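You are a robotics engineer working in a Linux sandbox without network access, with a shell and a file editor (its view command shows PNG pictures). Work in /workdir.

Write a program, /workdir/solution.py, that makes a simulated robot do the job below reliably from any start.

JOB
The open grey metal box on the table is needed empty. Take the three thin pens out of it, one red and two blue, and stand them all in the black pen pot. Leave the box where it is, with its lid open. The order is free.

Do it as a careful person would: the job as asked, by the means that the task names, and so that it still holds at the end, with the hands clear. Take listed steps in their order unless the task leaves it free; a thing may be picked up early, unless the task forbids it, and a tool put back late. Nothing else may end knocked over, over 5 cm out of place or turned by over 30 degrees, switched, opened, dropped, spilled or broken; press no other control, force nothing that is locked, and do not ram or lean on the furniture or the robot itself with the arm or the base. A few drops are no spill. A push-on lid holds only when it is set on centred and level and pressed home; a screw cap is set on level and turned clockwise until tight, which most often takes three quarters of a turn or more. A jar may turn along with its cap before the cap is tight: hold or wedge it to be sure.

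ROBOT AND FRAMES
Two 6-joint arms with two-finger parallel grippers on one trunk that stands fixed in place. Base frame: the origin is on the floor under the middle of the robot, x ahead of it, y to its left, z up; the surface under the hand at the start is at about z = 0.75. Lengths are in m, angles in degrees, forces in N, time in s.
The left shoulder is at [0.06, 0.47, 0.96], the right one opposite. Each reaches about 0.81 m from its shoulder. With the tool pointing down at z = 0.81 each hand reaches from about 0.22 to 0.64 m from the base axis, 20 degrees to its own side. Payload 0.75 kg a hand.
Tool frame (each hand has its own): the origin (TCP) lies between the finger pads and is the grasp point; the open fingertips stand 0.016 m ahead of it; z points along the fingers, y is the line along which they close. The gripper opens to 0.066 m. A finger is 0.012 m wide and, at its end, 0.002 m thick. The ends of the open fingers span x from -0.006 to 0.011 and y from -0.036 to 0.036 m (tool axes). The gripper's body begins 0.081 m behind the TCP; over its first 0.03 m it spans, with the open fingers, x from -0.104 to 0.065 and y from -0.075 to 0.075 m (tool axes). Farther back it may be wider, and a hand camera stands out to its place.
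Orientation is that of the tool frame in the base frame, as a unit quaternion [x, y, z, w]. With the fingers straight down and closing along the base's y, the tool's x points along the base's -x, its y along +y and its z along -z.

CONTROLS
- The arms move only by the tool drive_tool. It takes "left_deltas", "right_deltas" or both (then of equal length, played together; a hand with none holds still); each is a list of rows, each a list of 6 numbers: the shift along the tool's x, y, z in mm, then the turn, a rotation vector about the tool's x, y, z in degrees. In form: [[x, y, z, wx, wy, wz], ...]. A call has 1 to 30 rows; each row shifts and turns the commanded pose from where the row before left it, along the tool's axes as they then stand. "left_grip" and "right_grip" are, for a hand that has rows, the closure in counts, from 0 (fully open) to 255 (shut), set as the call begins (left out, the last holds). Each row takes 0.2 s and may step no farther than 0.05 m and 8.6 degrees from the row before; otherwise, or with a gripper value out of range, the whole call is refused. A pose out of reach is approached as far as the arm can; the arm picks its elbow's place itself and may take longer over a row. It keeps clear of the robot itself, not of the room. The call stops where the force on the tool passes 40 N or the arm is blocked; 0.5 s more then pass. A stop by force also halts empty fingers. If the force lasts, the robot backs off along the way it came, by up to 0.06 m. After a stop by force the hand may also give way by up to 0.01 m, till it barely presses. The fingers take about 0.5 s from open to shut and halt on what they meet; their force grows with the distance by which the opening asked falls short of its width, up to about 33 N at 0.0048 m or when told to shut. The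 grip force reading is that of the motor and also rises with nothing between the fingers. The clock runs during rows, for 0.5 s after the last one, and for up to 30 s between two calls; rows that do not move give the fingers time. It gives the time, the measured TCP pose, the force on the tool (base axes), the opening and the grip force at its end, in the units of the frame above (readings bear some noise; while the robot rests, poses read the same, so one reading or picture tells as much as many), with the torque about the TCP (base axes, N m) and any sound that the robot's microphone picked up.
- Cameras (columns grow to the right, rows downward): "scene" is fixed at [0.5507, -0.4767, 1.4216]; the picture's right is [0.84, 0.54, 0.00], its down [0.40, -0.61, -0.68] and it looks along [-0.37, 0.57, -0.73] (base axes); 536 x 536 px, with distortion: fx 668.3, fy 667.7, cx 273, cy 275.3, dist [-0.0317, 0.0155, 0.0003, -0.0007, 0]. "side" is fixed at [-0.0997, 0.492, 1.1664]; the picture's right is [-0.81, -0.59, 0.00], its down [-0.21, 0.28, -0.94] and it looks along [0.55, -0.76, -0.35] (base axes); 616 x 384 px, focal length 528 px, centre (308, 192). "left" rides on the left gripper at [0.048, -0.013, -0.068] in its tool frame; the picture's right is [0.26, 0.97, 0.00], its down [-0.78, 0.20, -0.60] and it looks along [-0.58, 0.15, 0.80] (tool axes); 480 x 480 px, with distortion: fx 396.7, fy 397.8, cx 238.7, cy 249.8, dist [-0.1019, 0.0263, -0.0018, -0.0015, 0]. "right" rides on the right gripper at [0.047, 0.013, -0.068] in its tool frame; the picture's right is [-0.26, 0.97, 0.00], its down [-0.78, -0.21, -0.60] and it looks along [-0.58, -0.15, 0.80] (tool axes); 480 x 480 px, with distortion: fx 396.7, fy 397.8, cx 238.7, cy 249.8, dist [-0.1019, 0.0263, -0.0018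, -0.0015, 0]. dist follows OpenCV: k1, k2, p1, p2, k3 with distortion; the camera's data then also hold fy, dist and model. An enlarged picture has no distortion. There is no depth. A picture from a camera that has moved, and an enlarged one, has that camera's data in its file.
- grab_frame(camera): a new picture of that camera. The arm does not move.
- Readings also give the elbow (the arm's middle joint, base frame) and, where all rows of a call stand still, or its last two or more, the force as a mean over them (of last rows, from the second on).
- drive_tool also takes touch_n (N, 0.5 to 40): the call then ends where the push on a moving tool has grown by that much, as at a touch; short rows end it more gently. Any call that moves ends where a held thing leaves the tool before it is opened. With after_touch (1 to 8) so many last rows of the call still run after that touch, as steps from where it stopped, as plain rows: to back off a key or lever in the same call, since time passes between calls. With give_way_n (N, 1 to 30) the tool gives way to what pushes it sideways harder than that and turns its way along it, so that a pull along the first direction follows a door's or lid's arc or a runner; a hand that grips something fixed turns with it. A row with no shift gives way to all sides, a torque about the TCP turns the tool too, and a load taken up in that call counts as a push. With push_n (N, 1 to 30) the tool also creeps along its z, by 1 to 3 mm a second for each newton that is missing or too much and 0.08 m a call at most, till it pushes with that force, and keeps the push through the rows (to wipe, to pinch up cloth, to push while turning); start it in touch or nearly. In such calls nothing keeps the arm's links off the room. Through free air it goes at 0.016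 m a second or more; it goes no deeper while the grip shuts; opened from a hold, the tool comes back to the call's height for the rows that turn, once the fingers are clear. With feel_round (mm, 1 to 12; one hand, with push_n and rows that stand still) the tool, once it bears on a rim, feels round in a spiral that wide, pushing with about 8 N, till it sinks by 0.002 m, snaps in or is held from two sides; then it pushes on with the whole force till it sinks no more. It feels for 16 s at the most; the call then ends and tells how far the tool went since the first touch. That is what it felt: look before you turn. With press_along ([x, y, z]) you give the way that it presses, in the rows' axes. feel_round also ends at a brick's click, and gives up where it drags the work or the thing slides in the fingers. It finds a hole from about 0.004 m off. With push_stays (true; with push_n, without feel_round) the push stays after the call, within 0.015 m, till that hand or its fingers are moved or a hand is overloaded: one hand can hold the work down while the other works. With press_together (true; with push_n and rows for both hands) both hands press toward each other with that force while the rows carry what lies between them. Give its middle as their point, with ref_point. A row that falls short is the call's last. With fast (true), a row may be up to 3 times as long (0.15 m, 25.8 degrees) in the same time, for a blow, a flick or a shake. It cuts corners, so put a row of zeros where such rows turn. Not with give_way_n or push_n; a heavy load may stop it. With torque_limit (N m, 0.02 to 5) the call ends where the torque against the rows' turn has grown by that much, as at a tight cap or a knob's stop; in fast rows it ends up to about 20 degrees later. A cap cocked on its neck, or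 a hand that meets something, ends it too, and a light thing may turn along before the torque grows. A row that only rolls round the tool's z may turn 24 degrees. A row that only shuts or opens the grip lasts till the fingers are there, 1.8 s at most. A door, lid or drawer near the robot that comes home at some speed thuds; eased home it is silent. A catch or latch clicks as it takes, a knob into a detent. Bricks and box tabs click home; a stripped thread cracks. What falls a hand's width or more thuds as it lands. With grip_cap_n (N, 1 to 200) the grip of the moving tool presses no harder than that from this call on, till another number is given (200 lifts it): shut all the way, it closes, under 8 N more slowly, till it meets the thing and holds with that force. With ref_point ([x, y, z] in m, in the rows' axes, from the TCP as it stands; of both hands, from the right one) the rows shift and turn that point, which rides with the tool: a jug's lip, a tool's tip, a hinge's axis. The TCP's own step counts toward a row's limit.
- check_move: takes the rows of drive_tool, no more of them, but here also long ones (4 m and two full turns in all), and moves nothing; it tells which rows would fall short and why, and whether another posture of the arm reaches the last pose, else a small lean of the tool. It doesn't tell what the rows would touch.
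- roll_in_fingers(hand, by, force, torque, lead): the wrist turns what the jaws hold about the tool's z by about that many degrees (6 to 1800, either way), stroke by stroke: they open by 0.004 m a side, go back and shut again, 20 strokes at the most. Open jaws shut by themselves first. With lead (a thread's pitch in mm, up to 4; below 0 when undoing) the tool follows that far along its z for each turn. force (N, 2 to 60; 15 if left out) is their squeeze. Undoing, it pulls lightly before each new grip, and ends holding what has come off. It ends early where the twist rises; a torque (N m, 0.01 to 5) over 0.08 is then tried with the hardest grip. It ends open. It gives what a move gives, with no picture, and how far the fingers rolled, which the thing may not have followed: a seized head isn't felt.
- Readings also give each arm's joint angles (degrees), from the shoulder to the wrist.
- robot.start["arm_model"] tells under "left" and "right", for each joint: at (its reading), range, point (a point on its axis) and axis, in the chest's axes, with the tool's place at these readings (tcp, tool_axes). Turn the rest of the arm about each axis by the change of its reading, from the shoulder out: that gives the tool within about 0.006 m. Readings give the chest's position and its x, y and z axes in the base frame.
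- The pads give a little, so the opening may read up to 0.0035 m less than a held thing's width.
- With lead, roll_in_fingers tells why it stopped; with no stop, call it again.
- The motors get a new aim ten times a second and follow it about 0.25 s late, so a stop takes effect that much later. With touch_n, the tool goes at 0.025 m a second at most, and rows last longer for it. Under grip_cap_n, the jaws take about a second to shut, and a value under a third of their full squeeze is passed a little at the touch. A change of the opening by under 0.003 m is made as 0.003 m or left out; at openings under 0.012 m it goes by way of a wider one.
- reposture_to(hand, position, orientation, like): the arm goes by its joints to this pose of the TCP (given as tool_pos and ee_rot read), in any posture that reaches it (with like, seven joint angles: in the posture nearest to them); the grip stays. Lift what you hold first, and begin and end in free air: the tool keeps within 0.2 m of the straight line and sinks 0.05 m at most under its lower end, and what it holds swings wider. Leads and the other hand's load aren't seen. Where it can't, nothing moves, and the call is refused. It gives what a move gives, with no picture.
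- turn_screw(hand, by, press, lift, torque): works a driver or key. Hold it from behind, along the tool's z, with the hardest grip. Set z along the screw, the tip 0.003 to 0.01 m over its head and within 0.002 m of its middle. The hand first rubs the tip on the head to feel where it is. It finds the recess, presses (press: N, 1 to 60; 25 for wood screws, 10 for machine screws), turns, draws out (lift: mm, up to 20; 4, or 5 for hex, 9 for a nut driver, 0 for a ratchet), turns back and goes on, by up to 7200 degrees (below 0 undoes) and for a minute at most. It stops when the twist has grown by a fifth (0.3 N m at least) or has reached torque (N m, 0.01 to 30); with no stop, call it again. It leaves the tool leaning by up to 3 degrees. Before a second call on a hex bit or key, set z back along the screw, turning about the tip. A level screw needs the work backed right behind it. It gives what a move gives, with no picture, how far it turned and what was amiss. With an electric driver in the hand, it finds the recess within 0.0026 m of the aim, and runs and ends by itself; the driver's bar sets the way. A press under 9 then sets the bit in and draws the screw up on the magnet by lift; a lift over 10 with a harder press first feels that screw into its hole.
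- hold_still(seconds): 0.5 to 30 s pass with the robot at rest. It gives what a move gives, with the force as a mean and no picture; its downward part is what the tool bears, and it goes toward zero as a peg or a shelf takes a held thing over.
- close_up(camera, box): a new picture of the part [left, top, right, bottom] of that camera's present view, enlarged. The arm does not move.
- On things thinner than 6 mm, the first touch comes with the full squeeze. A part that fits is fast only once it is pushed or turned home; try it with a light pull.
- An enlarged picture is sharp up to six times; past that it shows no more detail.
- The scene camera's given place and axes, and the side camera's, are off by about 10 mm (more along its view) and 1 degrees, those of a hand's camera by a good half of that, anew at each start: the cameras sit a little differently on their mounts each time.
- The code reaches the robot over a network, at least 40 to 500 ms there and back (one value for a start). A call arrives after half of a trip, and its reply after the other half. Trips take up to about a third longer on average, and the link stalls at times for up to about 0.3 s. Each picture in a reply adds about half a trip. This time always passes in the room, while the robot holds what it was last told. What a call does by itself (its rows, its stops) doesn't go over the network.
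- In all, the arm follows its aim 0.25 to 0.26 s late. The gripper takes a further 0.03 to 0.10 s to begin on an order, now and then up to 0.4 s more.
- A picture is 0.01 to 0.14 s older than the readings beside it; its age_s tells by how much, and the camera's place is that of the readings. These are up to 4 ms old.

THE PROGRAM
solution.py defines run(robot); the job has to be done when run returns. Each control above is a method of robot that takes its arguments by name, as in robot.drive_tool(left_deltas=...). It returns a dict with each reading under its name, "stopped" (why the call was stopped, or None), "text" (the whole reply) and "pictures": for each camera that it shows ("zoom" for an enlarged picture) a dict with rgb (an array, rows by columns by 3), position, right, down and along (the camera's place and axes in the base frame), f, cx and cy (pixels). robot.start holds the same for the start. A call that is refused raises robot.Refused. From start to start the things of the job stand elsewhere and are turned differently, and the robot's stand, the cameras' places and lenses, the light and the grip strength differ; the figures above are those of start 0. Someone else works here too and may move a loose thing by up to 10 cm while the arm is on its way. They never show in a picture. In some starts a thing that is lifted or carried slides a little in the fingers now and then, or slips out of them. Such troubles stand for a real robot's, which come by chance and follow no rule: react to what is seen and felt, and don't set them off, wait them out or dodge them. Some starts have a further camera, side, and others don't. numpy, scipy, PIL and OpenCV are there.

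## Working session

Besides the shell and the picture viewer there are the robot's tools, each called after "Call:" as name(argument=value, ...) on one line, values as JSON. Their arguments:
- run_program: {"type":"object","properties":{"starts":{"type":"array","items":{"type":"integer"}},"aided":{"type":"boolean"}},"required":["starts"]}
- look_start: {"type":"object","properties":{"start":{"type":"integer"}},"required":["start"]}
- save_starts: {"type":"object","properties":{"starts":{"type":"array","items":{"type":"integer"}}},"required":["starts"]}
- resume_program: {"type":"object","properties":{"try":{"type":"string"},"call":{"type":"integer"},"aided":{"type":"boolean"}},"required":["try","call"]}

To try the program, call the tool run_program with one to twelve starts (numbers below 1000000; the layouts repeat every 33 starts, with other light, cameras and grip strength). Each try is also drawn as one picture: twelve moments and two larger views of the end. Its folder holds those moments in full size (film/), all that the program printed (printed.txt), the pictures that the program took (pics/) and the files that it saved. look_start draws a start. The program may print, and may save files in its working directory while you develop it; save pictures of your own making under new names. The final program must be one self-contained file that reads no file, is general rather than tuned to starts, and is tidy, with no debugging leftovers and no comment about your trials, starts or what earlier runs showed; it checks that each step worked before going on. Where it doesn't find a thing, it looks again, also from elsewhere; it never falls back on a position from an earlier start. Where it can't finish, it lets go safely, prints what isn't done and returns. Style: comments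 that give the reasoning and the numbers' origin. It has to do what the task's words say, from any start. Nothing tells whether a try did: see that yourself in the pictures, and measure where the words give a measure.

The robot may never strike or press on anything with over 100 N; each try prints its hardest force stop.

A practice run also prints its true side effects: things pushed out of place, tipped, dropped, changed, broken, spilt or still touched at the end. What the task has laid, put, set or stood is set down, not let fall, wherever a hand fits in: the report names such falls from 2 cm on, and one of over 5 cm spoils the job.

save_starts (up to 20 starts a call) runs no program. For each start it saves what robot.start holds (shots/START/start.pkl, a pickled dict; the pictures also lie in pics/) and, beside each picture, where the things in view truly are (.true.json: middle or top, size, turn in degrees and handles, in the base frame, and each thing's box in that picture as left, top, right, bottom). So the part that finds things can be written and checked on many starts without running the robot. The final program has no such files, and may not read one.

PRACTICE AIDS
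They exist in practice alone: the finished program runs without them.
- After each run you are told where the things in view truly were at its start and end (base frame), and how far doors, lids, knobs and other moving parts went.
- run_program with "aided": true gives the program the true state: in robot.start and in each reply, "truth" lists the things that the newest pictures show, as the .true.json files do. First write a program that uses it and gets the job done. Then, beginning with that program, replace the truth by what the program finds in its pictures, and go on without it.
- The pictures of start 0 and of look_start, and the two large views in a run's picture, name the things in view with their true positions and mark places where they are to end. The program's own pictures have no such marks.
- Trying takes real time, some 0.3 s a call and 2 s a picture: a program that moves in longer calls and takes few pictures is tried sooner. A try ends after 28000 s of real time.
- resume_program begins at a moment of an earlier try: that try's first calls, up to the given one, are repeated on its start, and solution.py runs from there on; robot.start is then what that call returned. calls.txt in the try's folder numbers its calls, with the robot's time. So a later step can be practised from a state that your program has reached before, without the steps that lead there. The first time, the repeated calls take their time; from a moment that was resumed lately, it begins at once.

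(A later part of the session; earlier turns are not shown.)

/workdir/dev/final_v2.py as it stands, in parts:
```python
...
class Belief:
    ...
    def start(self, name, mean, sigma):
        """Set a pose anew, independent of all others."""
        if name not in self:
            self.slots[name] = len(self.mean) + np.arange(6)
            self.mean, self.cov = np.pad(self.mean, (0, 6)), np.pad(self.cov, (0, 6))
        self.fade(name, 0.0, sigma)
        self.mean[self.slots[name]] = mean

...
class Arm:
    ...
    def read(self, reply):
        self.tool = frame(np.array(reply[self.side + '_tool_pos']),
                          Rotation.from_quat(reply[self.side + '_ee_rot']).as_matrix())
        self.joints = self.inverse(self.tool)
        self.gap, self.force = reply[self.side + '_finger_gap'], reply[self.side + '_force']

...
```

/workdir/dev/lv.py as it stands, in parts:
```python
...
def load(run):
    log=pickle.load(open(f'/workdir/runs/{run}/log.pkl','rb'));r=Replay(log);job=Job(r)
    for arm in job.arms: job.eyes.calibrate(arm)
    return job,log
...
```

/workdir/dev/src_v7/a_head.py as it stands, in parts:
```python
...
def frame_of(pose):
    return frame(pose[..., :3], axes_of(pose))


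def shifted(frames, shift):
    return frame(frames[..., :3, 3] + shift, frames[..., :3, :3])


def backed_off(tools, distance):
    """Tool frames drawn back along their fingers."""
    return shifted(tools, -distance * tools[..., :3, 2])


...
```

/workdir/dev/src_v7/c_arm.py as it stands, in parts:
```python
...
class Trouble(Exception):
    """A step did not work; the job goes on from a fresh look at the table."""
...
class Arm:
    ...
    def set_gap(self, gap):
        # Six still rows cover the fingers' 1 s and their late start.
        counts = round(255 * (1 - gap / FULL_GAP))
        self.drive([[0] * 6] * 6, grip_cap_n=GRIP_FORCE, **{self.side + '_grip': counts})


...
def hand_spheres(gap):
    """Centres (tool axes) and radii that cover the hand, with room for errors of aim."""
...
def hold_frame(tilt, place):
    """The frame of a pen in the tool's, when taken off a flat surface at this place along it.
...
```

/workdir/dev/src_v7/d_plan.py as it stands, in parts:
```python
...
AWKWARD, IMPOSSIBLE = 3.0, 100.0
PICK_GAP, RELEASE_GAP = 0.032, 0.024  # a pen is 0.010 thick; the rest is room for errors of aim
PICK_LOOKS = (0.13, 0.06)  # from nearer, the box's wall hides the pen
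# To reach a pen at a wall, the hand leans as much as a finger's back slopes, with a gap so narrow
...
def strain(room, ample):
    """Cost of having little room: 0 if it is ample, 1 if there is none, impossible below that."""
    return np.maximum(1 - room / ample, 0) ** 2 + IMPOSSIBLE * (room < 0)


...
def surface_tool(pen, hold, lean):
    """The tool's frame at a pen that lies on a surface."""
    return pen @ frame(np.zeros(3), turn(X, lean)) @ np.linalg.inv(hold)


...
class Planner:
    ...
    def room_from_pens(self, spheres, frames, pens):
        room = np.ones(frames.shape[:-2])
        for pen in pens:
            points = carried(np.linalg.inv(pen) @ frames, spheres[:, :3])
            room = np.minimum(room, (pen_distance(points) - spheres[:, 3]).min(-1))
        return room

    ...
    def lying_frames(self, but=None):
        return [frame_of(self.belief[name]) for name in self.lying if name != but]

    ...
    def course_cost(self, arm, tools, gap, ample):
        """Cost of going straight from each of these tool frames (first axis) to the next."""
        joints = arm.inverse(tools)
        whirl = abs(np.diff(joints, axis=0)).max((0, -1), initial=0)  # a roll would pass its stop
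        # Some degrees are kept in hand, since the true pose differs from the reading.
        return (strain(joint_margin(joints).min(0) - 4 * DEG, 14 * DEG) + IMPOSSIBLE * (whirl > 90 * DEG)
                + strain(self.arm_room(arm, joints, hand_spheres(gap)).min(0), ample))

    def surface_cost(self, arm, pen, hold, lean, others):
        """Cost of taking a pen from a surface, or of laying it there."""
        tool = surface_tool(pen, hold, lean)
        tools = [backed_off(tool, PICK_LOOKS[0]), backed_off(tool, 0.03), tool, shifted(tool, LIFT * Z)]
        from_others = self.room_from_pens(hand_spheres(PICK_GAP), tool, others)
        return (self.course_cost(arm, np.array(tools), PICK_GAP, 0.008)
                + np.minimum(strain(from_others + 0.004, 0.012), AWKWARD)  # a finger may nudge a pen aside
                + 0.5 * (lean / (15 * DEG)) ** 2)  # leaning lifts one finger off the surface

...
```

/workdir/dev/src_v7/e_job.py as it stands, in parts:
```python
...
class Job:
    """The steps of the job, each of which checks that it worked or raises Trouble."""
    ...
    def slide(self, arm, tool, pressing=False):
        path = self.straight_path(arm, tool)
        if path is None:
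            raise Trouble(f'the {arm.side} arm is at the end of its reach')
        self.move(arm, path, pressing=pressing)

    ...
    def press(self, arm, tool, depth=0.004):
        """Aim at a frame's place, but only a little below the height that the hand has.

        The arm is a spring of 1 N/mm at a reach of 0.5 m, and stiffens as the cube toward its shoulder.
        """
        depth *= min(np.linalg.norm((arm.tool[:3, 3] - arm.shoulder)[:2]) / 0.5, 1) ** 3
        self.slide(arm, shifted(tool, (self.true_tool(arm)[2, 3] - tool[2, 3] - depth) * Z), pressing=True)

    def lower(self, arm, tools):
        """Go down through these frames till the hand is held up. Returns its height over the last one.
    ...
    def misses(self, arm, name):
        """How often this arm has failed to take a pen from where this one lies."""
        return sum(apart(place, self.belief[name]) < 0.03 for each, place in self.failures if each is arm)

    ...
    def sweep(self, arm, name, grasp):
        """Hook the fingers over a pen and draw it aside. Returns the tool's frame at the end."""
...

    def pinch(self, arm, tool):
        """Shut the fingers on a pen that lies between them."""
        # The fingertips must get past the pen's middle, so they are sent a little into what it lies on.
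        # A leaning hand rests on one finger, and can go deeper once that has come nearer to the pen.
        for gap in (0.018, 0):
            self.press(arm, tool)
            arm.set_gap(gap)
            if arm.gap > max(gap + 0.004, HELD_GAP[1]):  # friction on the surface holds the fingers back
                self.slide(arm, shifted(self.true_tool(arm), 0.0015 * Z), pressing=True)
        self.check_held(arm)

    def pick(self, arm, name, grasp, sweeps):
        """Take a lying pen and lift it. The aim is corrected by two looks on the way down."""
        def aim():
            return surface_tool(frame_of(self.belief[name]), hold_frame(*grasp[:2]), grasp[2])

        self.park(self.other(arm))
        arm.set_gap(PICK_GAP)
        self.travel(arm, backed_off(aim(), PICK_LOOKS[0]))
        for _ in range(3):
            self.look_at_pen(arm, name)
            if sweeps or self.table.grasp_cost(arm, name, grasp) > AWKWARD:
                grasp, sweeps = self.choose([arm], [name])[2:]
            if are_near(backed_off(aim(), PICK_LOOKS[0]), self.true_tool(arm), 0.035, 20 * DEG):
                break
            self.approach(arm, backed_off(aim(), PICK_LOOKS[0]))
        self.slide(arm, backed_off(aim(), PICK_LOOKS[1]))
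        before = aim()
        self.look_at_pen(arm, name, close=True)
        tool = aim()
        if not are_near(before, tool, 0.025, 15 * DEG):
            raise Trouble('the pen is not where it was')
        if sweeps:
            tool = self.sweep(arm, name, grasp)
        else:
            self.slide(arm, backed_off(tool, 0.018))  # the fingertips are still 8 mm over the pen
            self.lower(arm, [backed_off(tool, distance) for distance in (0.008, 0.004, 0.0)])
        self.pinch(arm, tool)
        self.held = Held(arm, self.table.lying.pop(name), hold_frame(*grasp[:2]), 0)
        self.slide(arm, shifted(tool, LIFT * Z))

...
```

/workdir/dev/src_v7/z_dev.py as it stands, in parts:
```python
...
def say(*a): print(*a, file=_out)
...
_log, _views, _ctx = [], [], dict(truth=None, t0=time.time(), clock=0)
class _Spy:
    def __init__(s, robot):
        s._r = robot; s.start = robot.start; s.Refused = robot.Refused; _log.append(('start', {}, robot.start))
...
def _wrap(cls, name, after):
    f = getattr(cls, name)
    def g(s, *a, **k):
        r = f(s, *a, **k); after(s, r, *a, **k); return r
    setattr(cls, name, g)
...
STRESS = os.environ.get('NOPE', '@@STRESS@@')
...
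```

View /workdir/runs/025_start3402/film.png

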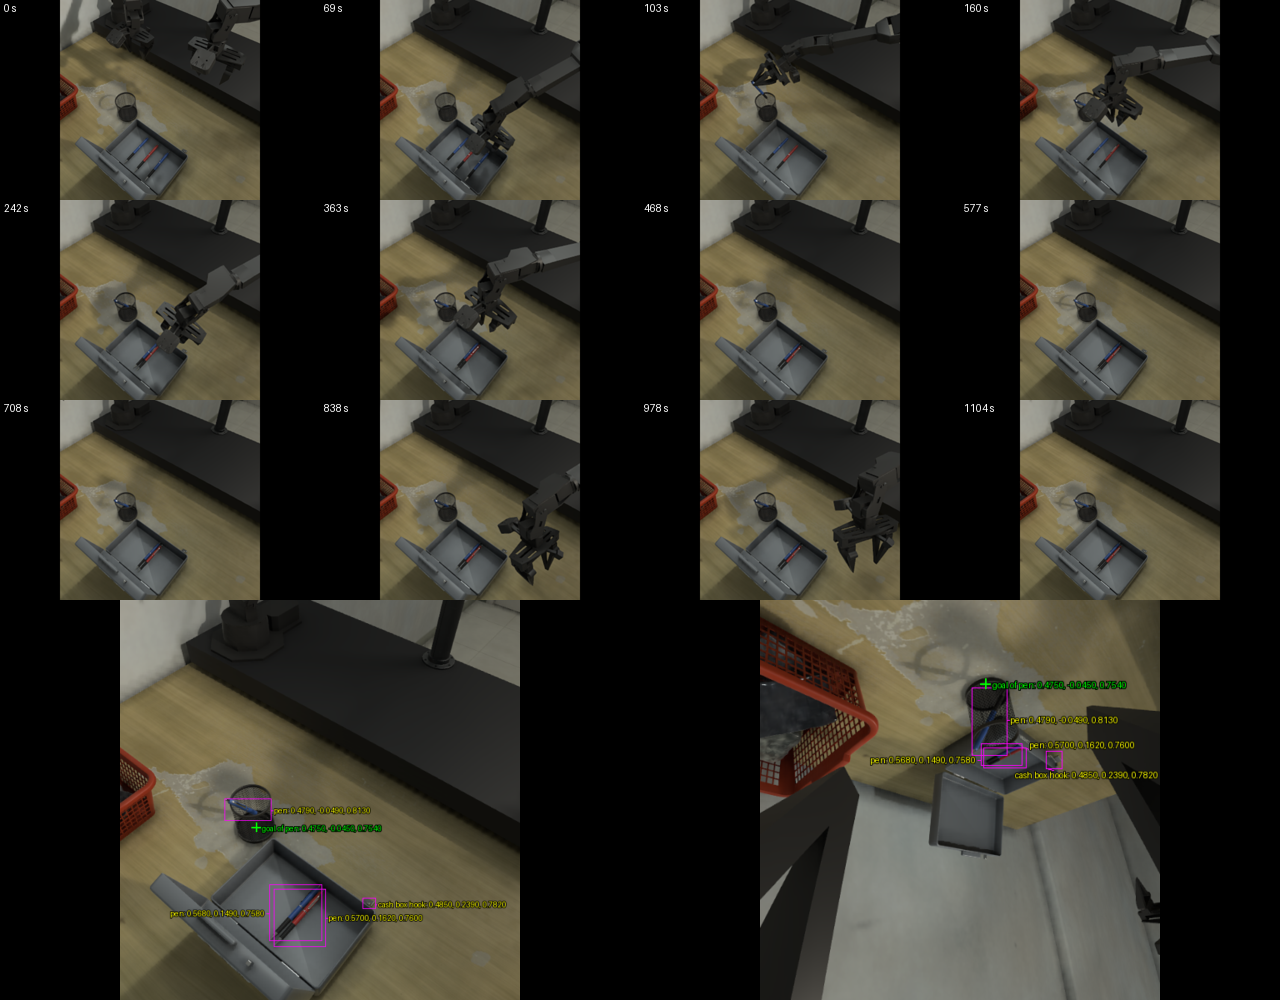

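```bash
cd /workdir && cat runs/025_start3402/calls.txt | awk '{printf "%s:%s:%s ", $1,$2,substr($4,1,1)} END{print ""}' && ls runs/025_start3402/pics | grep png | tr '\n' ' ' && cat dev/build.sh && ls dev dev/src* | head -120
```

```text
1:3.9:d 2:4.1:g 3:6.7:d 4:7.0:g 5:11.3:d 6:11.6:g 7:14.1:d 8:14.4:g 9:17.9:d 10:18.2:g 11:25.5:d 12:27.1:d 13:29.2:d 14:36.1:d 15:38.1:d 16:40.9:d 17:41.2:g 18:56.5:d 19:63.4:d 20:65.2:d 21:65.5:g 22:68.6:d 23:68.8:g 24:71.0:d 25:72.2:d 26:73.4:d 27:74.6:d 28:75.8:d 29:78.6:d 30:79.8:d 31:82.7:d 32:85.1:d 33:85.4:g 34:93.1:d 35:96.1:d 36:96.3:g 37:96.9:g 38:97.7:g 39:100.5:d 40:102.7:d 41:104.1:d 42:105.5:d 43:106.9:d 44:108.2:d 45:109.6:d 46:109.9:g 47:112.6:d 48:114.2:d 49:116.6:d 50:118.8:d 51:119.1:g 52:127.7:d 53:134.7:d 54:136.1:d 55:136.3:g 56:138.9:d 57:139.2:g 58:141.4:d 59:142.6:d 60:143.8:d 61:144.9:d 62:146.2:d 63:148.9:d 64:150.1:d 65:152.7:d 66:155.5:d 67:157.7:d 68:160.3:d 69:167.2:d 70:168.4:d 71:170.6:d 72:170.9:g 73:179.0:d 74:186.0:d 75:188.0:d 76:188.3:g 77:191.1:d 78:191.3:g 79:193.5:d 80:194.7:d 81:195.8:d 82:197.0:d 83:198.2:d 84:201.0:d 85:202.2:d 86:204.7:d 87:207.1:d 88:207.4:g 89:210.4:d 90:212.6:d 91:214.6:d 92:221.6:d 93:223.4:d 94:225.6:d 95:225.8:g 96:235.0:d 97:242.2:d 98:243.4:d 99:243.6:g 100:247.7:d 101:248.0:g 102:250.2:d 103:251.4:d 104:252.5:d 105:253.7:d 106:254.9:d 107:257.5:d 108:258.6:d 109:261.4:d 110:263.6:d 111:267.0:d 112:274.0:d 113:275.0:d 114:277.1:d 115:277.4:g 116:293.2:d 117:300.2:d 118:300.4:g 119:306.3:d 120:306.6:g 121:308.8:d 122:309.9:d 123:311.1:d 124:312.3:d 125:313.5:d 126:316.1:d 127:317.2:d 128:324.0:d 129:325.4:d 130:327.4:d 131:330.6:d 132:337.6:d 133:339.7:d 134:340.0:g 135:355.6:d 136:362.6:d 137:363.8:d 138:364.0:g 139:370.1:d 140:370.3:g 141:373.1:d 142:373.3:g 143:375.5:d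 144:376.6:d 145:377.8:d 146:379.0:d 147:380.2:d 148:383.0:d 149:384.1:d 150:390.9:d 151:392.1:d 152:394.1:d 153:397.3:d 154:404.2:d 155:405.4:d 156:407.6:d 157:408.1:g 158:420.4:g 159:423.3:g 160:426.8:g 161:435.6:d 162:442.6:d 163:443.5:d 164:443.8:g 165:449.4:d 166:449.7:g 167:452.8:d 168:453.1:g 169:457.0:d 170:463.9:d 171:465.3:d 172:467.5:d 173:467.8:g 174:470.8:g 175:479.5:d 176:486.5:d 177:488.0:d 178:488.3:g 179:500.4:d 180:505.0:d 181:505.3:g 182:508.3:d 183:514.1:d 184:516.3:d 185:516.5:g 186:519.2:g 187:522.9:g 188:535.7:d 189:541.8:d 190:542.1:g 191:547.5:d 192:547.7:g 193:551.0:d 194:551.2:g 195:555.3:d 196:562.3:d 197:563.6:d 198:565.8:d 199:566.1:g 200:569.2:g 201:576.7:g 202:579.2:g 203:582.3:g 204:586.3:g 205:592.2:d 206:592.5:g 207:597.3:d 208:597.6:g 209:603.4:d 210:603.7:g 211:609.3:d 212:609.6:g 213:613.3:d 214:613.5:g 215:622.1:d 216:629.1:d 217:630.1:d 218:632.1:d 219:632.4:g 220:635.5:g 221:639.0:g 222:643.2:g 223:650.6:d 224:650.8:g 225:655.0:d 226:655.3:g 227:661.1:d 228:661.4:g 229:666.2:d 230:666.4:g 231:670.0:d 232:670.3:g 233:676.6:d 234:676.9:g 235:680.8:d 236:681.0:g 237:688.9:d 238:690.9:d 239:695.8:d 240:696.1:g 241:699.9:d 242:700.2:g 243:707.7:d 244:709.7:d 245:714.1:d 246:714.3:g 247:718.3:d 248:718.6:g 249:727.6:d 250:734.3:d 251:734.6:g 252:740.3:d 253:747.3:d 254:749.5:d 255:749.7:g 256:752.5:g 257:756.0:g 258:760.1:g 259:765.9:d 260:766.1:g 261:771.8:d 262:772.2:g 263:778.7:d 264:779.0:g 265:784.2:d 266:784.5:g 267:788.6:d 268:788.9:g 269:795.5:d 270:795.8:g 271:799.9:d 272:800.2:g 273:808.1:d 274:810.1:d 275:815.0:d 276:815.3:g 277:819.5:d 278:819.7:g 279:827.3:d 280:829.3:d 281:833.6:d 282:833.9:g 283:838.2:d 284:838.5:g 285:850.7:d 286:857.8:d 287:858.9:d 288:859.2:g 289:865.4:d 290:872.3:d 291:873.3:d 292:875.9:d 293:876.2:g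 294:879.0:g 295:882.8:g 296:886.7:g 297:894.0:d 298:894.3:g 299:898.7:d 300:899.0:g 301:904.8:d 302:905.0:g 303:910.0:d 304:910.3:g 305:914.2:d 306:914.5:g 307:921.8:d 308:922.0:g 309:925.8:d 310:926.0:g 311:935.0:d 312:935.9:d 313:937.9:d 314:942.6:d 315:942.9:g 316:946.7:d 317:946.9:g 318:954.6:d 319:956.5:d 320:961.5:d 321:961.8:g 322:967.1:d 323:967.4:g 324:977.9:d 325:982.6:d 326:984.6:d 327:984.9:g 328:987.8:g 329:991.8:g 330:995.8:g 331:1003.4:d 332:1003.7:g 333:1008.1:d 334:1008.4:g 335:1014.2:d 336:1014.5:g 337:1019.7:d 338:1020.0:g 339:1023.7:d 340:1024.0:g 341:1031.3:d 342:1031.6:g 343:1035.6:d 344:1035.9:g 345:1044.3:d 346:1046.3:d 347:1051.8:d 348:1052.1:g 349:1056.1:d 350:1056.4:g 351:1064.3:d 352:1066.3:d 353:1070.8:d 354:1071.1:g 355:1075.4:d 356:1075.7:g 357:1083.8:d 358:1085.8:d 359:1090.3:d 360:1090.6:g 361:1095.2:d 362:1095.4:g 363:1101.4:d 364:1103.4:d 
000_left.png 000_right.png 000_scene.png 000_side.png 002_left.png 005_left.png 007_right.png 010_right.png 012_right.png 021_scene.png 027_left.png 030_left.png 043_left.png 047_left.png 048_scene.png 049_side.png 059_scene.png 065_left.png 071_left.png 073_left.png 092_scene.png 097_left.png 099_left.png 111_left.png 119_scene.png 124_left.png 126_left.png 142_scene.png 146_left.png 148_left.png 164_scene.png 169_left.png 171_left.png 173_left.png 190_scene.png 191_scene.png 192_side.png 193_left.png 198_left.png 200_left.png 202_left.png 208_scene.png 209_side.png 213_left.png 217_left.png 221_scene.png 222_side.png 223_left.png 226_left.png 229_left.png 231_left.png 236_scene.png 237_side.png 238_scene.png 239_side.png 240_left.png 241_right.png 243_left.png 245_left.png 247_left.png 250_left.png 252_left.png 257_scene.png 258_side.png 259_left.png 260_right.png 262_left.png 264_left.png 266_left.png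 269_left.png 271_left.png 273_left.png 275_left.png 279_right.png 281_right.png 286_left.png 288_left.png 291_left.png 296_scene.png 297_side.png 298_left.png 299_right.png 301_left.png 303_left.png 305_left.png 307_left.png 309_left.png 312_left.png 314_left.png 318_right.png 320_right.png 324_left.png 327_left.png 331_left.png 336_scene.png 337_side.png 338_left.png 339_right.png 341_left.png 343_left.png 345_left.png 347_left.png 349_left.png 351_left.png 354_left.png 359_right.png 361_right.png 365_left.png 367_left.png 372_scene.png 373_side.png 374_left.png 375_right.png 377_left.png 379_left.png 381_left.png 383_left.png 385_left.png 387_left.png 389_left.png 394_right.png 396_right.png 400_left.png 402_left.png 406_right.png 408_right.png #!/bin/sh
cd /workdir
if [ "$1" = final ]; then cat dev/src/[a-e]_*.py > solution.py; else cat dev/src/[a-e]_*.py dev/src/z_dev.py | sed "s/@@STRESS@@/$1/" > solution.py; fi
python -m py_compile solution.py && wc -l solution.py
dev:
build.sh
c1.py
colors.py
e1.py
e2.py
e3.py
equiv.py
errmodel.py
fake.py
final_v1.py
final_v2.py
fingerfit.py
fingerfit2.py
lay.py
lib0.py
lv.py
mkexp.py
mont.py
mounts.pkl
mounts2.pkl
mt.pkl
mv.py
penfit.py
poseerr.pkl
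pre_tidy.py
rect.py
say.sh
shape.pkl
src
src_v1
src_v2
src_v3
src_v4
src_v5
src_v6
src_v7
summ.py
t1.py
t10.py
t11.py
t12.py
t13.py
t14.py
t15.py
t16.py
t17.py
t18.py
t19.py
t2.py
t20.py
t3.py
t4.py
t5.py
t6.py
t7.py
t8.py
t9.py
truepose.py
unused.py
vt.py

dev/src:
a_head.py
b_vision.py
c_arm.py
d_plan.py
e_job.py
z_dev.py

dev/src_v1:
a_head.py
b_vision.py
c_arm.py
d_plan.py
e_job.py
z_dev.py

dev/src_v2:
a_head.py
b_vision.py
c_arm.py
d_plan.py
e_job.py
z_dev.py

dev/src_v3:
a_head.py
b_vision.py
c_arm.py
d_plan.py
e_job.py
z_dev.py

dev/src_v4:
a_head.py
b_vision.py
c_arm.py
d_plan.py
e_job.py
z_dev.py

dev/src_v5:
a_head.py
b_vision.py
c_arm.py
d_plan.py
e_job.py
z_dev.py

dev/src_v6:
a_head.py
b_vision.py
c_arm.py
d_plan.py
e_job.py
z_dev.py

dev/src_v7:
a_head.py
```

```bash
cd /workdir && P=runs/025_start3402/pics && python dev/mont.py /tmp/m1.png 4 400 $P/071_left.png $P/073_left.png $P/092_scene.png $P/097_left.png $P/099_left.png $P/111_left.png $P/119_scene.png $P/124_left.png $P/126_left.png $P/146_left.png $P/148_left.png $P/169_left.png $P/171_left.png $P/173_left.png $P/200_left.png $P/202_left.png; cat dev/src/z_dev.py; cat dev/say.sh; cat dev/equiv.py | head -60
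```

```text
# ======== development only
import pickle, time, traceback, os
_out = open('say.txt', 'w', buffering=1)
def say(*a): print(*a, file=_out)
np.set_printoptions(precision=1, suppress=True, linewidth=220)
_U = np.r_[[1e3] * 3, [57.3] * 3]
_log, _views, _ctx = [], [], dict(truth=None, t0=time.time(), clock=0)
class _Spy:
    def __init__(s, robot):
        s._r = robot; s.start = robot.start; s.Refused = robot.Refused; _log.append(('start', {}, robot.start))
    def __getattr__(s, name):
        def call(**kw):
            r = getattr(s._r, name)(**kw); _log.append((name, kw, r)); _ctx['clock'] = r.get('clock', _ctx['clock'])
            if r.get('truth'): _ctx['truth'] = r['truth']
            if r.get('stopped'): say('   STOPPED', r['stopped'])
            for l in r.get('text', '').split('\n'):
                if 'leant' in l or 'touch' in l: say('   NOTE', l); _ctx.setdefault('troubles', []).append(f'{len(_log) - 1}:{l[:60]}')
            if r.get('sound') or 'sound' in r.get('text', '') : say('   SOUND', [l for l in r['text'].split('\n') if 'sound' in l])
            return r
        return call
def _wrap(cls, name, after):
    f = getattr(cls, name)
    def g(s, *a, **k):
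        r = f(s, *a, **k); after(s, r, *a, **k); return r
    setattr(cls, name, g)
def _enter(cls, name, text):
    f = getattr(cls, name)
    def g(s, *a, **k):
        say(f'[{len(_log) - 1} t={_ctx["clock"]:.0f}] {name}', text(s, *a, **k)); return f(s, *a, **k)
    setattr(cls, name, g)
def _canvas(v):
    if not _views or _views[-1][0] is not v:
        _flush()
        im = np.clip(v.rgb[..., ::-1] * 1.4, 0, 255).astype(np.uint8).copy(); im[v.open == 0] = im[v.open == 0] * 0.7
        _views.append((v, im, len(_log) - 1))
    return _views[-1][1]
def _flush():
    while _views:
        v, im, n = _views.pop(); cv2.putText(im, f'{n} {v.camera}', (4, 16), 0, 0.55, (0, 255, 255), 2); cv2.imwrite(f'v{n:03d}.jpg', im)
def _matched(s, m, samples):
    im = _canvas(s.view); d = np.linalg.solve(s.root, m.mean - s.mean); s.trace(d)
    if m.score > 3:
        for u in s.pixels(d):
            if np.abs(u).max() < 2000: cv2.circle(im, tuple(int(x) for x in np.round(u * 8)), 6, (0, 255, 0) if is_good(m) else (255, 0, 255), -1, cv2.LINE_AA, 3)
        say(f'   fit@{len(_log) - 1} {s.view.camera} {sorted(set(s.outline.kinds))[-1] if len(s.outline.kinds) else ""} sc {m.score:.1f} sh {m.share:.2f} chi {np.linalg.norm(d):.1f} cam', m.mean[:6] * _U, 'obj', m.mean[6:] * _U)
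    else: say(f'   fit@{len(_log) - 1} none {m.score:.1f} {m.share:.2f}')
_wrap(Matcher, 'best', _matched)
def _followed(s, r, path, **k):
    want = s.forward(path[-1])[0]
    say(f'   go@{len(_log) - 1} {s.side} n{len(path)} p', s.tool[:3, 3] * 1e3, 'err', (s.tool[:3, 3] - want[:3, 3]) * 1e3, 'dq', (s.joints - path[-1]) / DEG, 'q', np.round(s.joints / DEG).astype(int), 'lead', s.lead / DEG, 'F', _log[-1][2][s.side + '_force'], 'gap', s.gap)
_wrap(Arm, 'follow', _followed)
_wrap(Arm, 'set_gap', lambda s, r, g: say(f'   gap@{len(_log) - 1}', s.side, g, '->', s.gap))
_wrap(Planner, 'plan_stand', lambda s, r, *a, **k: say('   plan_stand', r[0] * [57.3, 57.3, 57.3, 1e3, 1e3], 'cost %.2f' % r[1]))
_wrap(Planner, 'plan_pick', lambda s, r, arm, name, taker=None: r[1] < 100 and say('   plan_pick', arm.side, name, bool(taker), r[0] * [57.3, 1e3, 57.3], 'cost %.2f' % r[1]))
def _truth(s, r, *a, **k):
    if _ctx['truth']: say('   truth', [(t['name'][-3:], t['centre'], t['yaw'], t['tilt']) for t in _ctx['truth'] if t['name'] in ('pen', 'pen pot', 'cash box') and 'centre' in t]); _ctx['truth'] = None
_wrap(Eyes, 'grab', _truth)
_wrap(Job, 'choose', lambda s, r, *a: say('   CHOSE', r[0].side, r[1], s.table.lying[r[1]], s.belief[r[1]] * _U, r[2] * [57.3, 1e3, 57.3], 'SWEEP' * r[3]))
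_wrap(Planner, 'plan_sweep', lambda s, r, arm, name: r[1] < 100 and say('   plan_sweep', arm.side, name, r[0] * [57.3, 1e3, 57.3], 'cost %.2f' % r[1]))
_wrap(Job, 'lower', lambda s, r, *a: say('   LOWERED short %.1f' % (r * 1e3)))
_wrap(Job, 'watch', lambda s, r: say('   WATCHED pen', (s.true_tool(s.held.arm) @ s.held.hold)[:3, 3] * 1e3, 'pot', s.belief['pot'][:2] * 1e3))
_wrap(Eyes, 'pens_in_pot', lambda s, r, v, c: say('   INPOT', len(r), 'of', len(s.table.standing), [(c, (f[:3, 3] + s.belief['pot'][:3]) * 1e3, round(np.arccos(-f[2, 0]) / DEG), round(np.arctan2(f[1, 0], f[0, 0]) / DEG)) for c, f in r]))
_wrap(Eyes, 'find_pens', lambda s, r, v: say('   PENS', [(n, s.table.lying[n], s.belief[n] * _U) for n in s.table.lying]))
for _n in ('sweep', 'pick', 'stand', 'lay_down', 'survey', 'recover', 'put_away'):
    if hasattr(Job, _n): _enter(Job, _n, lambda s, *a, **k: '')
def _grip(s, r):
    t = [t for t in _log[-1][2].get('truth') or [] if t['name'] == 'pen']
    if not _ctx.get('looked') is s.held.arm or _ctx.get('picked'): _ctx.setdefault('grips', []).append(f"{s.held.arm.side[0]}{_ctx['lean']:.0f}/{s.held.arm.gap * 1e3:.1f}/{(np.linalg.inv(_ctx['hold']) @ s.held.hold)[2, 3] * 1e3:.1f}")
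    _ctx['looked'] = s.held.arm; _ctx['picked'] = False
def _picked(s, r, arm, name, grasp, sweeps): _ctx.update(picked=True, hold=s.held.hold, lean=grasp[2] / DEG)
_wrap(Job, 'pick', _picked); _wrap(Job, 'look_at_hand', _grip)
_wrap(Job, 'lower', lambda s, r, a, t: t[0][2, 3] > 0.85 and _ctx.setdefault('shorts', []).append(round(r * 1e3)))
_init = Trouble.__init__
def _trouble(s, *a): say(f'[{len(_log) - 1}] TROUBLE', *a); _ctx.setdefault('troubles', []).append(f'{len(_log) - 1}:{"LOST" if "left the tool" in a[0] else a[0][:50]}'); _init(s, *a)
Trouble.__init__ = _trouble
STRESS = os.environ.get('NOPE', '@@STRESS@@')
_rng = np.random.default_rng(0)
def _drop(s, what):
    arm = s.held.arm; arm.set_gap(0.018); s.held = None; _ctx['drops'] = _ctx.get('drops', 0) + 1
    raise Trouble('T-' + what)
if STRESS == 'wall':
    ATTEMPTS = 24
    _put = Job.put_away
    def _put_away(s):
        if _ctx.get('drops', 0) < 2 and not _ctx.get('skip'):
            s.look_at_hand(); arm = s.held.arm; box = s.belief['box']; pen = s.true_tool(arm) @ s.held.hold
            if s.table.over_box(pen[:3, 3]) and abs(pen[0, 0]) > 0.95:
                side = np.sign(arm.shoulder[1]) * (1 if _rng.random() < 0.7 else -1)
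                goal = frame(to_world(box, np.array([0, side * (0.122 - _rng.uniform(0.007, 0.016)), 0.052])), axes_of(box)) @ np.linalg.inv(s.held.hold)
                if joint_margin(arm.inverse(goal)) > 4 * DEG:
                    s.approach(arm, shifted(goal, 0.03 * Z)); s.slide(arm, shifted(goal, 0.012 * Z)); s.slide(arm, goal)
                    _drop(s, 'wall')
        _put(s)
    Job.put_away = _put_away
if STRESS == 'travel':
    ATTEMPTS = 26
    _move = Job.move
    def _moved(s, arm, path, **k):
        if s.held and s.held.arm is arm and k.get('step') and len(path) > 10 and _ctx.get('drops', 0) < 3:
            _move(s, arm, path[:int(len(path) * _rng.uniform(0.15, 0.9))], **k); _drop(s, 'travel')
        _move(s, arm, path, **k)
    Job.move = _moved
if STRESS == 'moved':
    _choose = Job.choose
    def _chosen(s, arms, names):
        if len(arms) == 2 and _ctx.get('drops', 0) < 3:
            kind = ['pot', 'box', 'pen'][(_ctx.get('drops', 0) + _ctx.setdefault('k0', _rng.integers(3))) % 3]; _ctx['drops'] = _ctx.get('drops', 0) + 1
            a = _rng.uniform(0, 6.28); d = _rng.uniform(0.05, 0.1) * np.array([np.cos(a), np.sin(a)])
            if kind == 'box': d[0] = -abs(d[0])
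            if kind == 'pen': d[0] *= 0.1; d[1] *= 0.4
            for n in {'pot': ['pot'], 'box': ['box', *s.table.lying], 'pen': list(s.table.lying)}[kind]: s.belief.mean[s.belief.slots[n][:2]] += d
            say('   FALSIFIED', kind, d * 1e3); _ctx.setdefault('troubles', []).append(f'{len(_log) - 1}:T-{kind}{np.round(d * 1e3)}')
        return _choose(s, arms, names)
    Job.choose = _chosen
_run = run
def run(robot):
    global _rng
    _rng = np.random.default_rng(int(abs(robot.start['left_tool_pos'][0] * 1e4 + robot.start['right_tool_pos'][2] * 1e8)))
    try: _run(_Spy(robot))
    except Exception:
        say(traceback.format_exc()); print(traceback.format_exc()[-300:])
    finally:
        _flush(); pickle.dump(_log, open('log.pkl', 'wb'))
        print(f'calls {len(_log) - 1} clock {_ctx["clock"]:.0f} real {time.time() - _ctx["t0"]:.0f}', *_ctx.get('grips', ''), _ctx.get('shorts', ''), _ctx.get('troubles', [])[:14] or '')
#!/bin/sh
# condensed log: dev/say.sh RUN [from-line pattern]
grep -v -e '^   truth' -e 'fit@[0-9]* none' -e ' mount ' -e '^  File' -e '^    [~^ ]*$' /workdir/runs/$1/say.txt | cut -c1-${2:-200}
import sys,pickle,os,numpy as np
ver,run=sys.argv[1:3]
log=pickle.load(open(f'/workdir/runs/{run}/log.pkl','rb'))
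src=open(ver).read()+open('/workdir/dev/src/z_dev.py').read().replace('@@STRESS@@','moved')
d=f'/tmp/eq_{os.path.basename(ver)}_{run}';os.makedirs(d,exist_ok=True);os.chdir(d)
calls=[]
class Out(BaseException): pass
class R:
    start=log[0][2]
    class Refused(Exception): pass
    def __getattr__(s,name):
        def f(**k):
            calls.append((name,k));i=len(calls)
            if i>=len(log) or log[i][0]!=name or set(k)!=set(log[i][1]) or k.get('camera')!=log[i][1].get('camera'): raise Out()
            return log[i][2]
        return f
G={};exec(compile(src,'x','exec'),G)
try: G['run'](R())
except Out: print('out of step at',len(calls),'of',len(log))
pickle.dump(calls,open(d+'/calls.pkl','wb'))
```

View /tmp/m1.png

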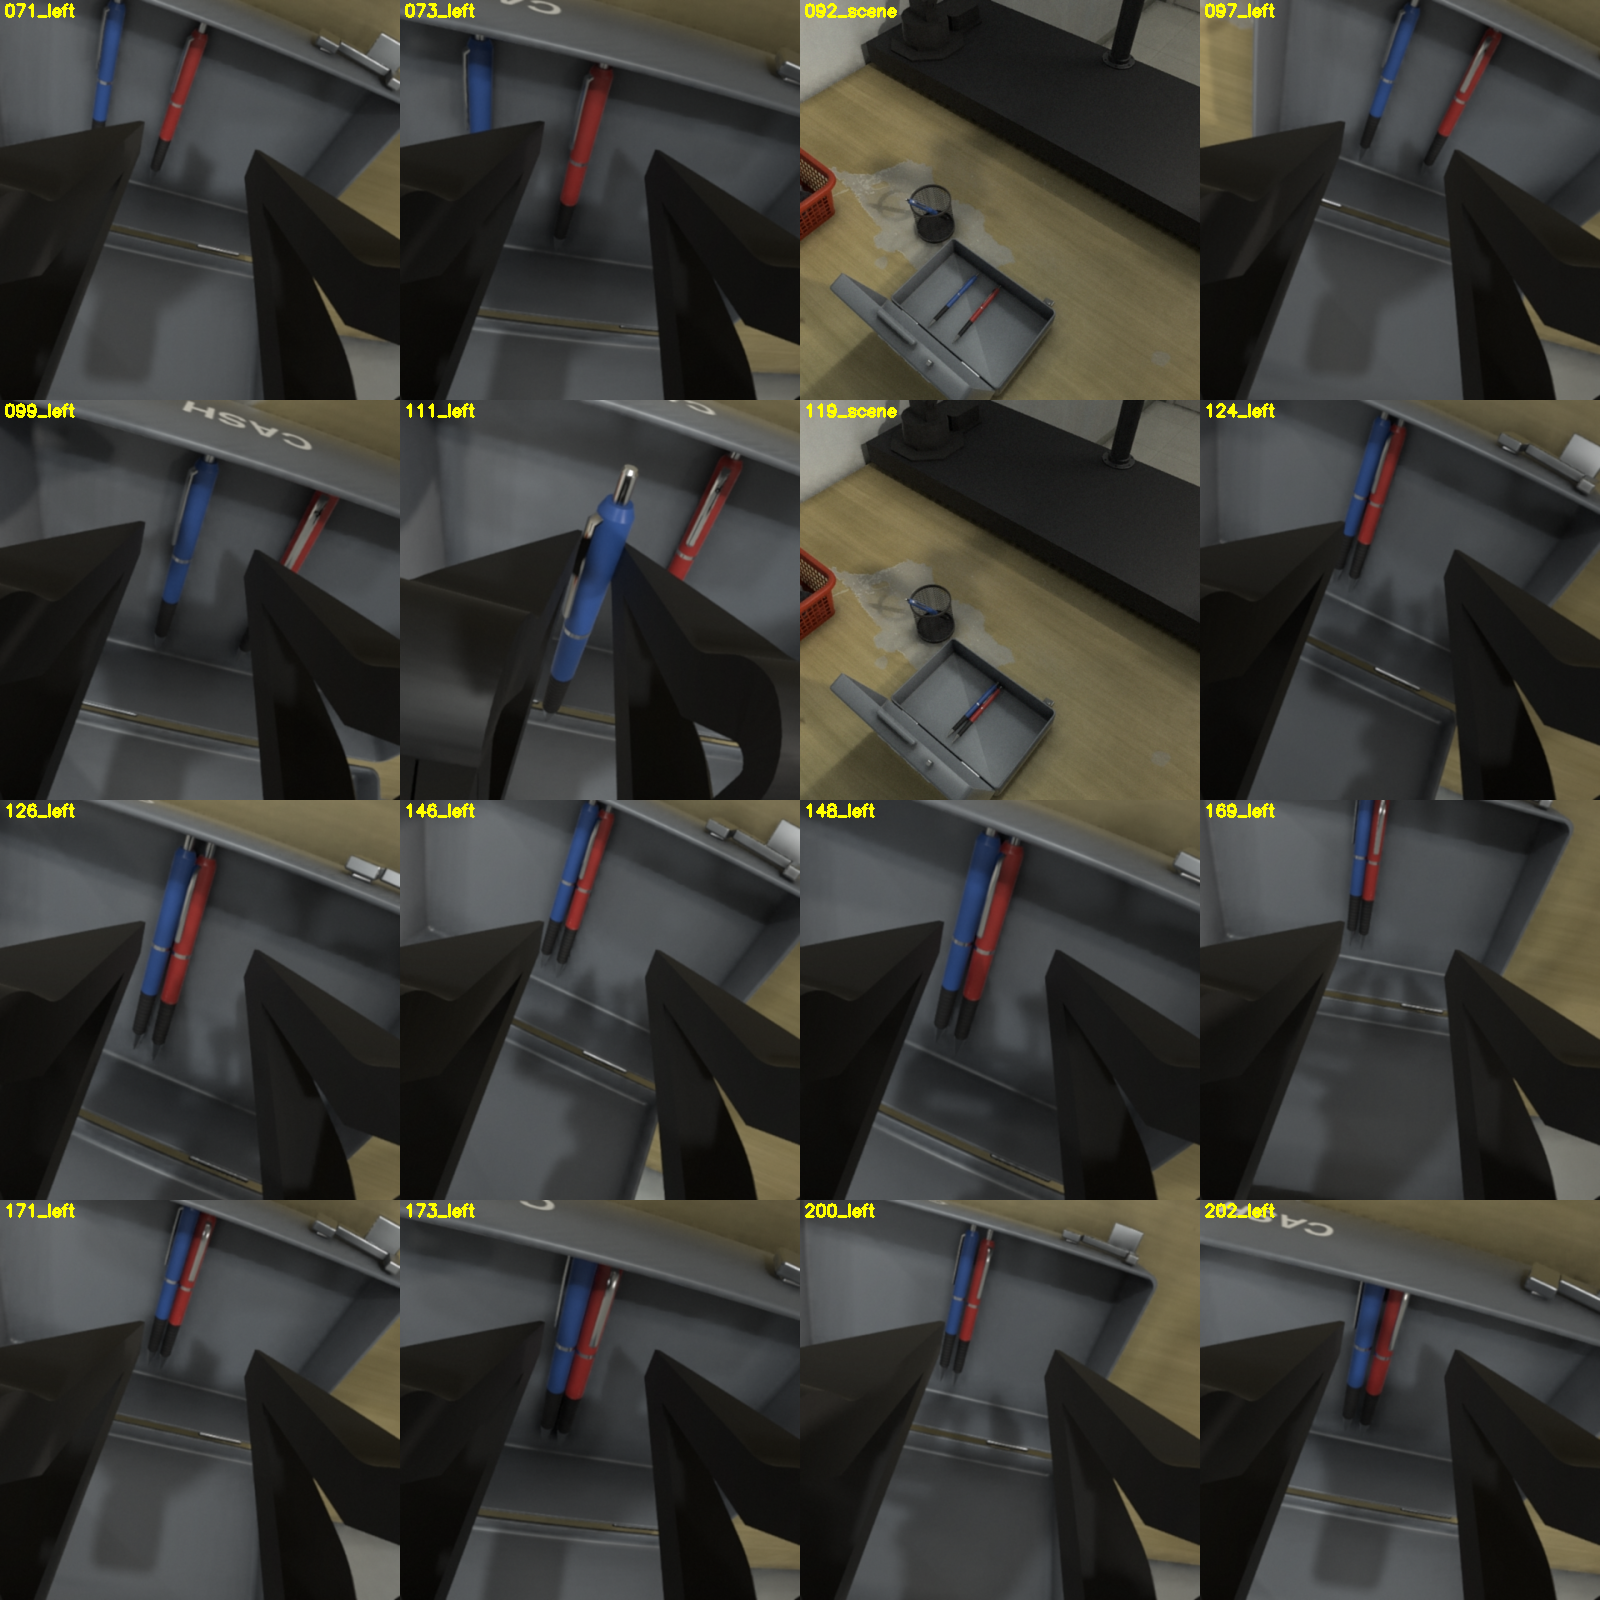

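Call:
save_starts(starts=[3402])

```text
shots/3402: start.pkl, pics/000_scene.true.json, pics/000_right.true.json, pics/000_left.true.json, pics/000_side.true.json
```

```bash
cd /workdir && cat dev/src/[a-e]_*.py | cmp - dev/final_v2.py && echo "src = final_v2" && python - <<'E'
p='dev/src/z_dev.py'
s=open(p).read()
s=s.replace("""    def __init__(s, robot):
        s._r = robot; s.start = robot.start; s.Refused = robot.Refused; _log.append(('start', {}, robot.start))
""","""    def __init__(s, robot):
        s._r = robot; s.start = dict(robot.start); s.Refused = robot.Refused
        if 'arm_model' not in s.start or 'scene' not in (s.start.get('pictures') or {}):
            say('RESUMED', list(s.start))
            s.start = {**pickle.load(open('/workdir/shots/3402/start.pkl', 'rb')), **{k: v for k, v in s.start.items() if k != 'pictures'}}
        _log.append(('start', {}, s.start))
""")
open(p,'w').write(s)
E
dev/build.sh none
```

```text
src = final_v2
1820 solution.py
```

```bash
cd /workdir && python - <<'E'
def sub(p, old, new):
    s=open(p).read(); assert s.count(old)==1,(p,old,s.count(old)); open(p,'w').write(s.replace(old,new))
d='dev/src/d_plan.py'; e='dev/src/e_job.py'; z='dev/src/z_dev.py'
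sub(d,"""PICK_LOOKS = (0.13, 0.06)""","""PART_GAP = 0.007  # puts the fingertips, 2 mm thick, into the grooves between a pen and its neighbours
PICK_LOOKS = (0.13, 0.06)""")
sub(d,"""    def surface_cost(self, arm, pen, hold, lean, others):""","""    def crowding(self, tool, others):
        \"\"\"Cost of other pens near the open fingers. It is 1 if they have to be shoved aside.\"\"\"
        return np.minimum(strain(self.room_from_pens(hand_spheres(PICK_GAP), tool, others) + 0.002, 0.01), 1)

    def surface_cost(self, arm, pen, hold, lean, others):""")
sub(d,"""        from_others = self.room_from_pens(hand_spheres(PICK_GAP), tool, others)
        return (self.course_cost(arm, np.array(tools), PICK_GAP, 0.008)
                + np.minimum(strain(from_others + 0.004, 0.012), AWKWARD)  # a finger may nudge a pen aside
""","""        return (self.course_cost(arm, np.array(tools), PICK_GAP, 0.008) + self.crowding(tool, others)
""")
sub(e,"""    def pinch(self, arm, tool):""","""    def part(self, arm, tool):
        \"\"\"Set nearly shut fingers astride a pen and open them, which shoves its neighbours aside.\"\"\"
        arm.set_gap(PART_GAP)
        self.lower(arm, [backed_off(tool, distance) for distance in (0.018, 0.012, 0.008, 0.004)])
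        for gap in (0.015, 0.023, PICK_GAP):  # the hand sinks as the pens give way
            self.press(arm, tool)
            arm.set_gap(gap)

    def pinch(self, arm, tool):""")
sub(e,"""            tool = self.sweep(arm, name, grasp)
        else:
""","""            tool = self.sweep(arm, name, grasp)
        elif self.table.crowding(tool, self.table.lying_frames(name)) > 0.5 or self.misses(arm, name):
            self.part(arm, tool)  # after a miss, a pen may lie against this one unseen
        else:
""")
sub(z,"for _n in ('sweep', 'pick',","for _n in ('sweep', 'part', 'pick',")
sub(z,"""if STRESS == 'travel':""","""if STRESS in ('pair', 'twins'):
    _choose0, _pinch = Job.choose, Job.pinch
    def _chosen0(s, arms, names):
        if STRESS == 'twins' and not _ctx.get('drops') and any('red' in n for n in names): names = [n for n in names if 'red' in n]
        r = _choose0(s, arms, names); _ctx['pick'] = r
        return r
    def _pinched(s, arm, tool):
        _, name, grasp, _ = _ctx['pick']; others = s.table.lying_frames(name)
        if not _ctx.get('drops') and others and (STRESS == 'pair' or 'blue' in name):
            pen = frame_of(s.belief[name]); off = min(((o[:3, 3] - pen[:3, 3]) @ pen[:3, 1] for o in others), key=abs); sg = np.sign(off)
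            at = lambda y: shifted(surface_tool(pen, hold_frame(grasp[0], 0.0), grasp[2] * 0.5), sg * y * pen[:3, 1])
            _ctx['drops'] = 1
            s.slide(arm, shifted(tool, 0.025 * Z)); arm.set_gap(0.0); s.slide(arm, shifted(at(-0.016), 0.02 * Z))
            s.lower(arm, [shifted(at(-0.016), h * Z) for h in (0.008, 0.002)])
            for y in np.linspace(-0.01, abs(off) - 0.014, 6): s.slide(arm, shifted(at(y), 0.002 * Z))
            s.slide(arm, shifted(at(y - 0.006), 0.004 * Z)); s.slide(arm, shifted(at(y - 0.006), 0.04 * Z))
            raise Trouble('T-pair')
        _pinch(s, arm, tool)
    Job.choose, Job.pinch = _chosen0, _pinched
_wrap(Job, 'part', lambda s, r, *a: _ctx.setdefault('troubles', []).append(f'{len(_log) - 1}:parted'))
_wrap(Job, 'sweep', lambda s, r, *a: _ctx.setdefault('troubles', []).append(f'{len(_log) - 1}:swept'))
if STRESS == 'travel':""")
E
dev/build.sh none
```

```text
1854 solution.py
```

Call:
resume_program(try="025_start3402", call=94, aided=true)

```text
start 3402: the program ran to its end; ended at 539 s after 129 calls; force stops 0; side effects: none; picture: runs/027_start3402/film.png
truly, at the start (base frame, m): pen middle [0.575, 0.1, 0.759], turned 0.0 degrees; pen pot top [0.475, -0.045, 0.754], turned 169.0 degrees; pen middle [0.575, 0.15, 0.759], turned 0.0 degrees; pen middle [0.575, 0.2, 0.759], turned 0.0 degrees; pen pot middle [0.475, -0.045, 0.799], turned 169.0 degrees; cash box hook middle [0.484, 0.239, 0.782], turned to 70.0 degrees (shut 0.0, open 70.0); cash box middle [0.577, 0.15, 0.776], turned -90.0 degrees; cash box lid middle [0.705, 0.15, 0.883], turned to 105.0 degrees (shut 0.0, open 105.0); small flat parcel middle [0.626, -0.344, 0.761], turned -108.0 degrees
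truly, at the end (base frame, m): pen middle [0.476, -0.058, 0.813], turned 156.0 degrees; pen pot top [0.475, -0.045, 0.754], turned 169.0 degrees; pen middle [0.484, -0.038, 0.813], turned 157.0 degrees; pen middle [0.48, -0.047, 0.813], turned 157.0 degrees; cash box hook middle [0.483, 0.24, 0.782], turned to 70.0 degrees (shut 0.0, open 70.0)
truly, parts that move: cash box hook turns from 0 (shut) to 70 (open) degrees: 70 at the start, 70 to 70 on the way, 70 at the end; cash box lid turns from 0 (shut) to 105 (open) degrees: 105 at the start, 105 to 105 on the way, 105 at the end
Not done: a blue pen could not be stood in the pot.
calls 129 clock 539 real 535 l1/9.1/0.0 l2/8.8/-2.1 [3, 2] ['30:parted']
```

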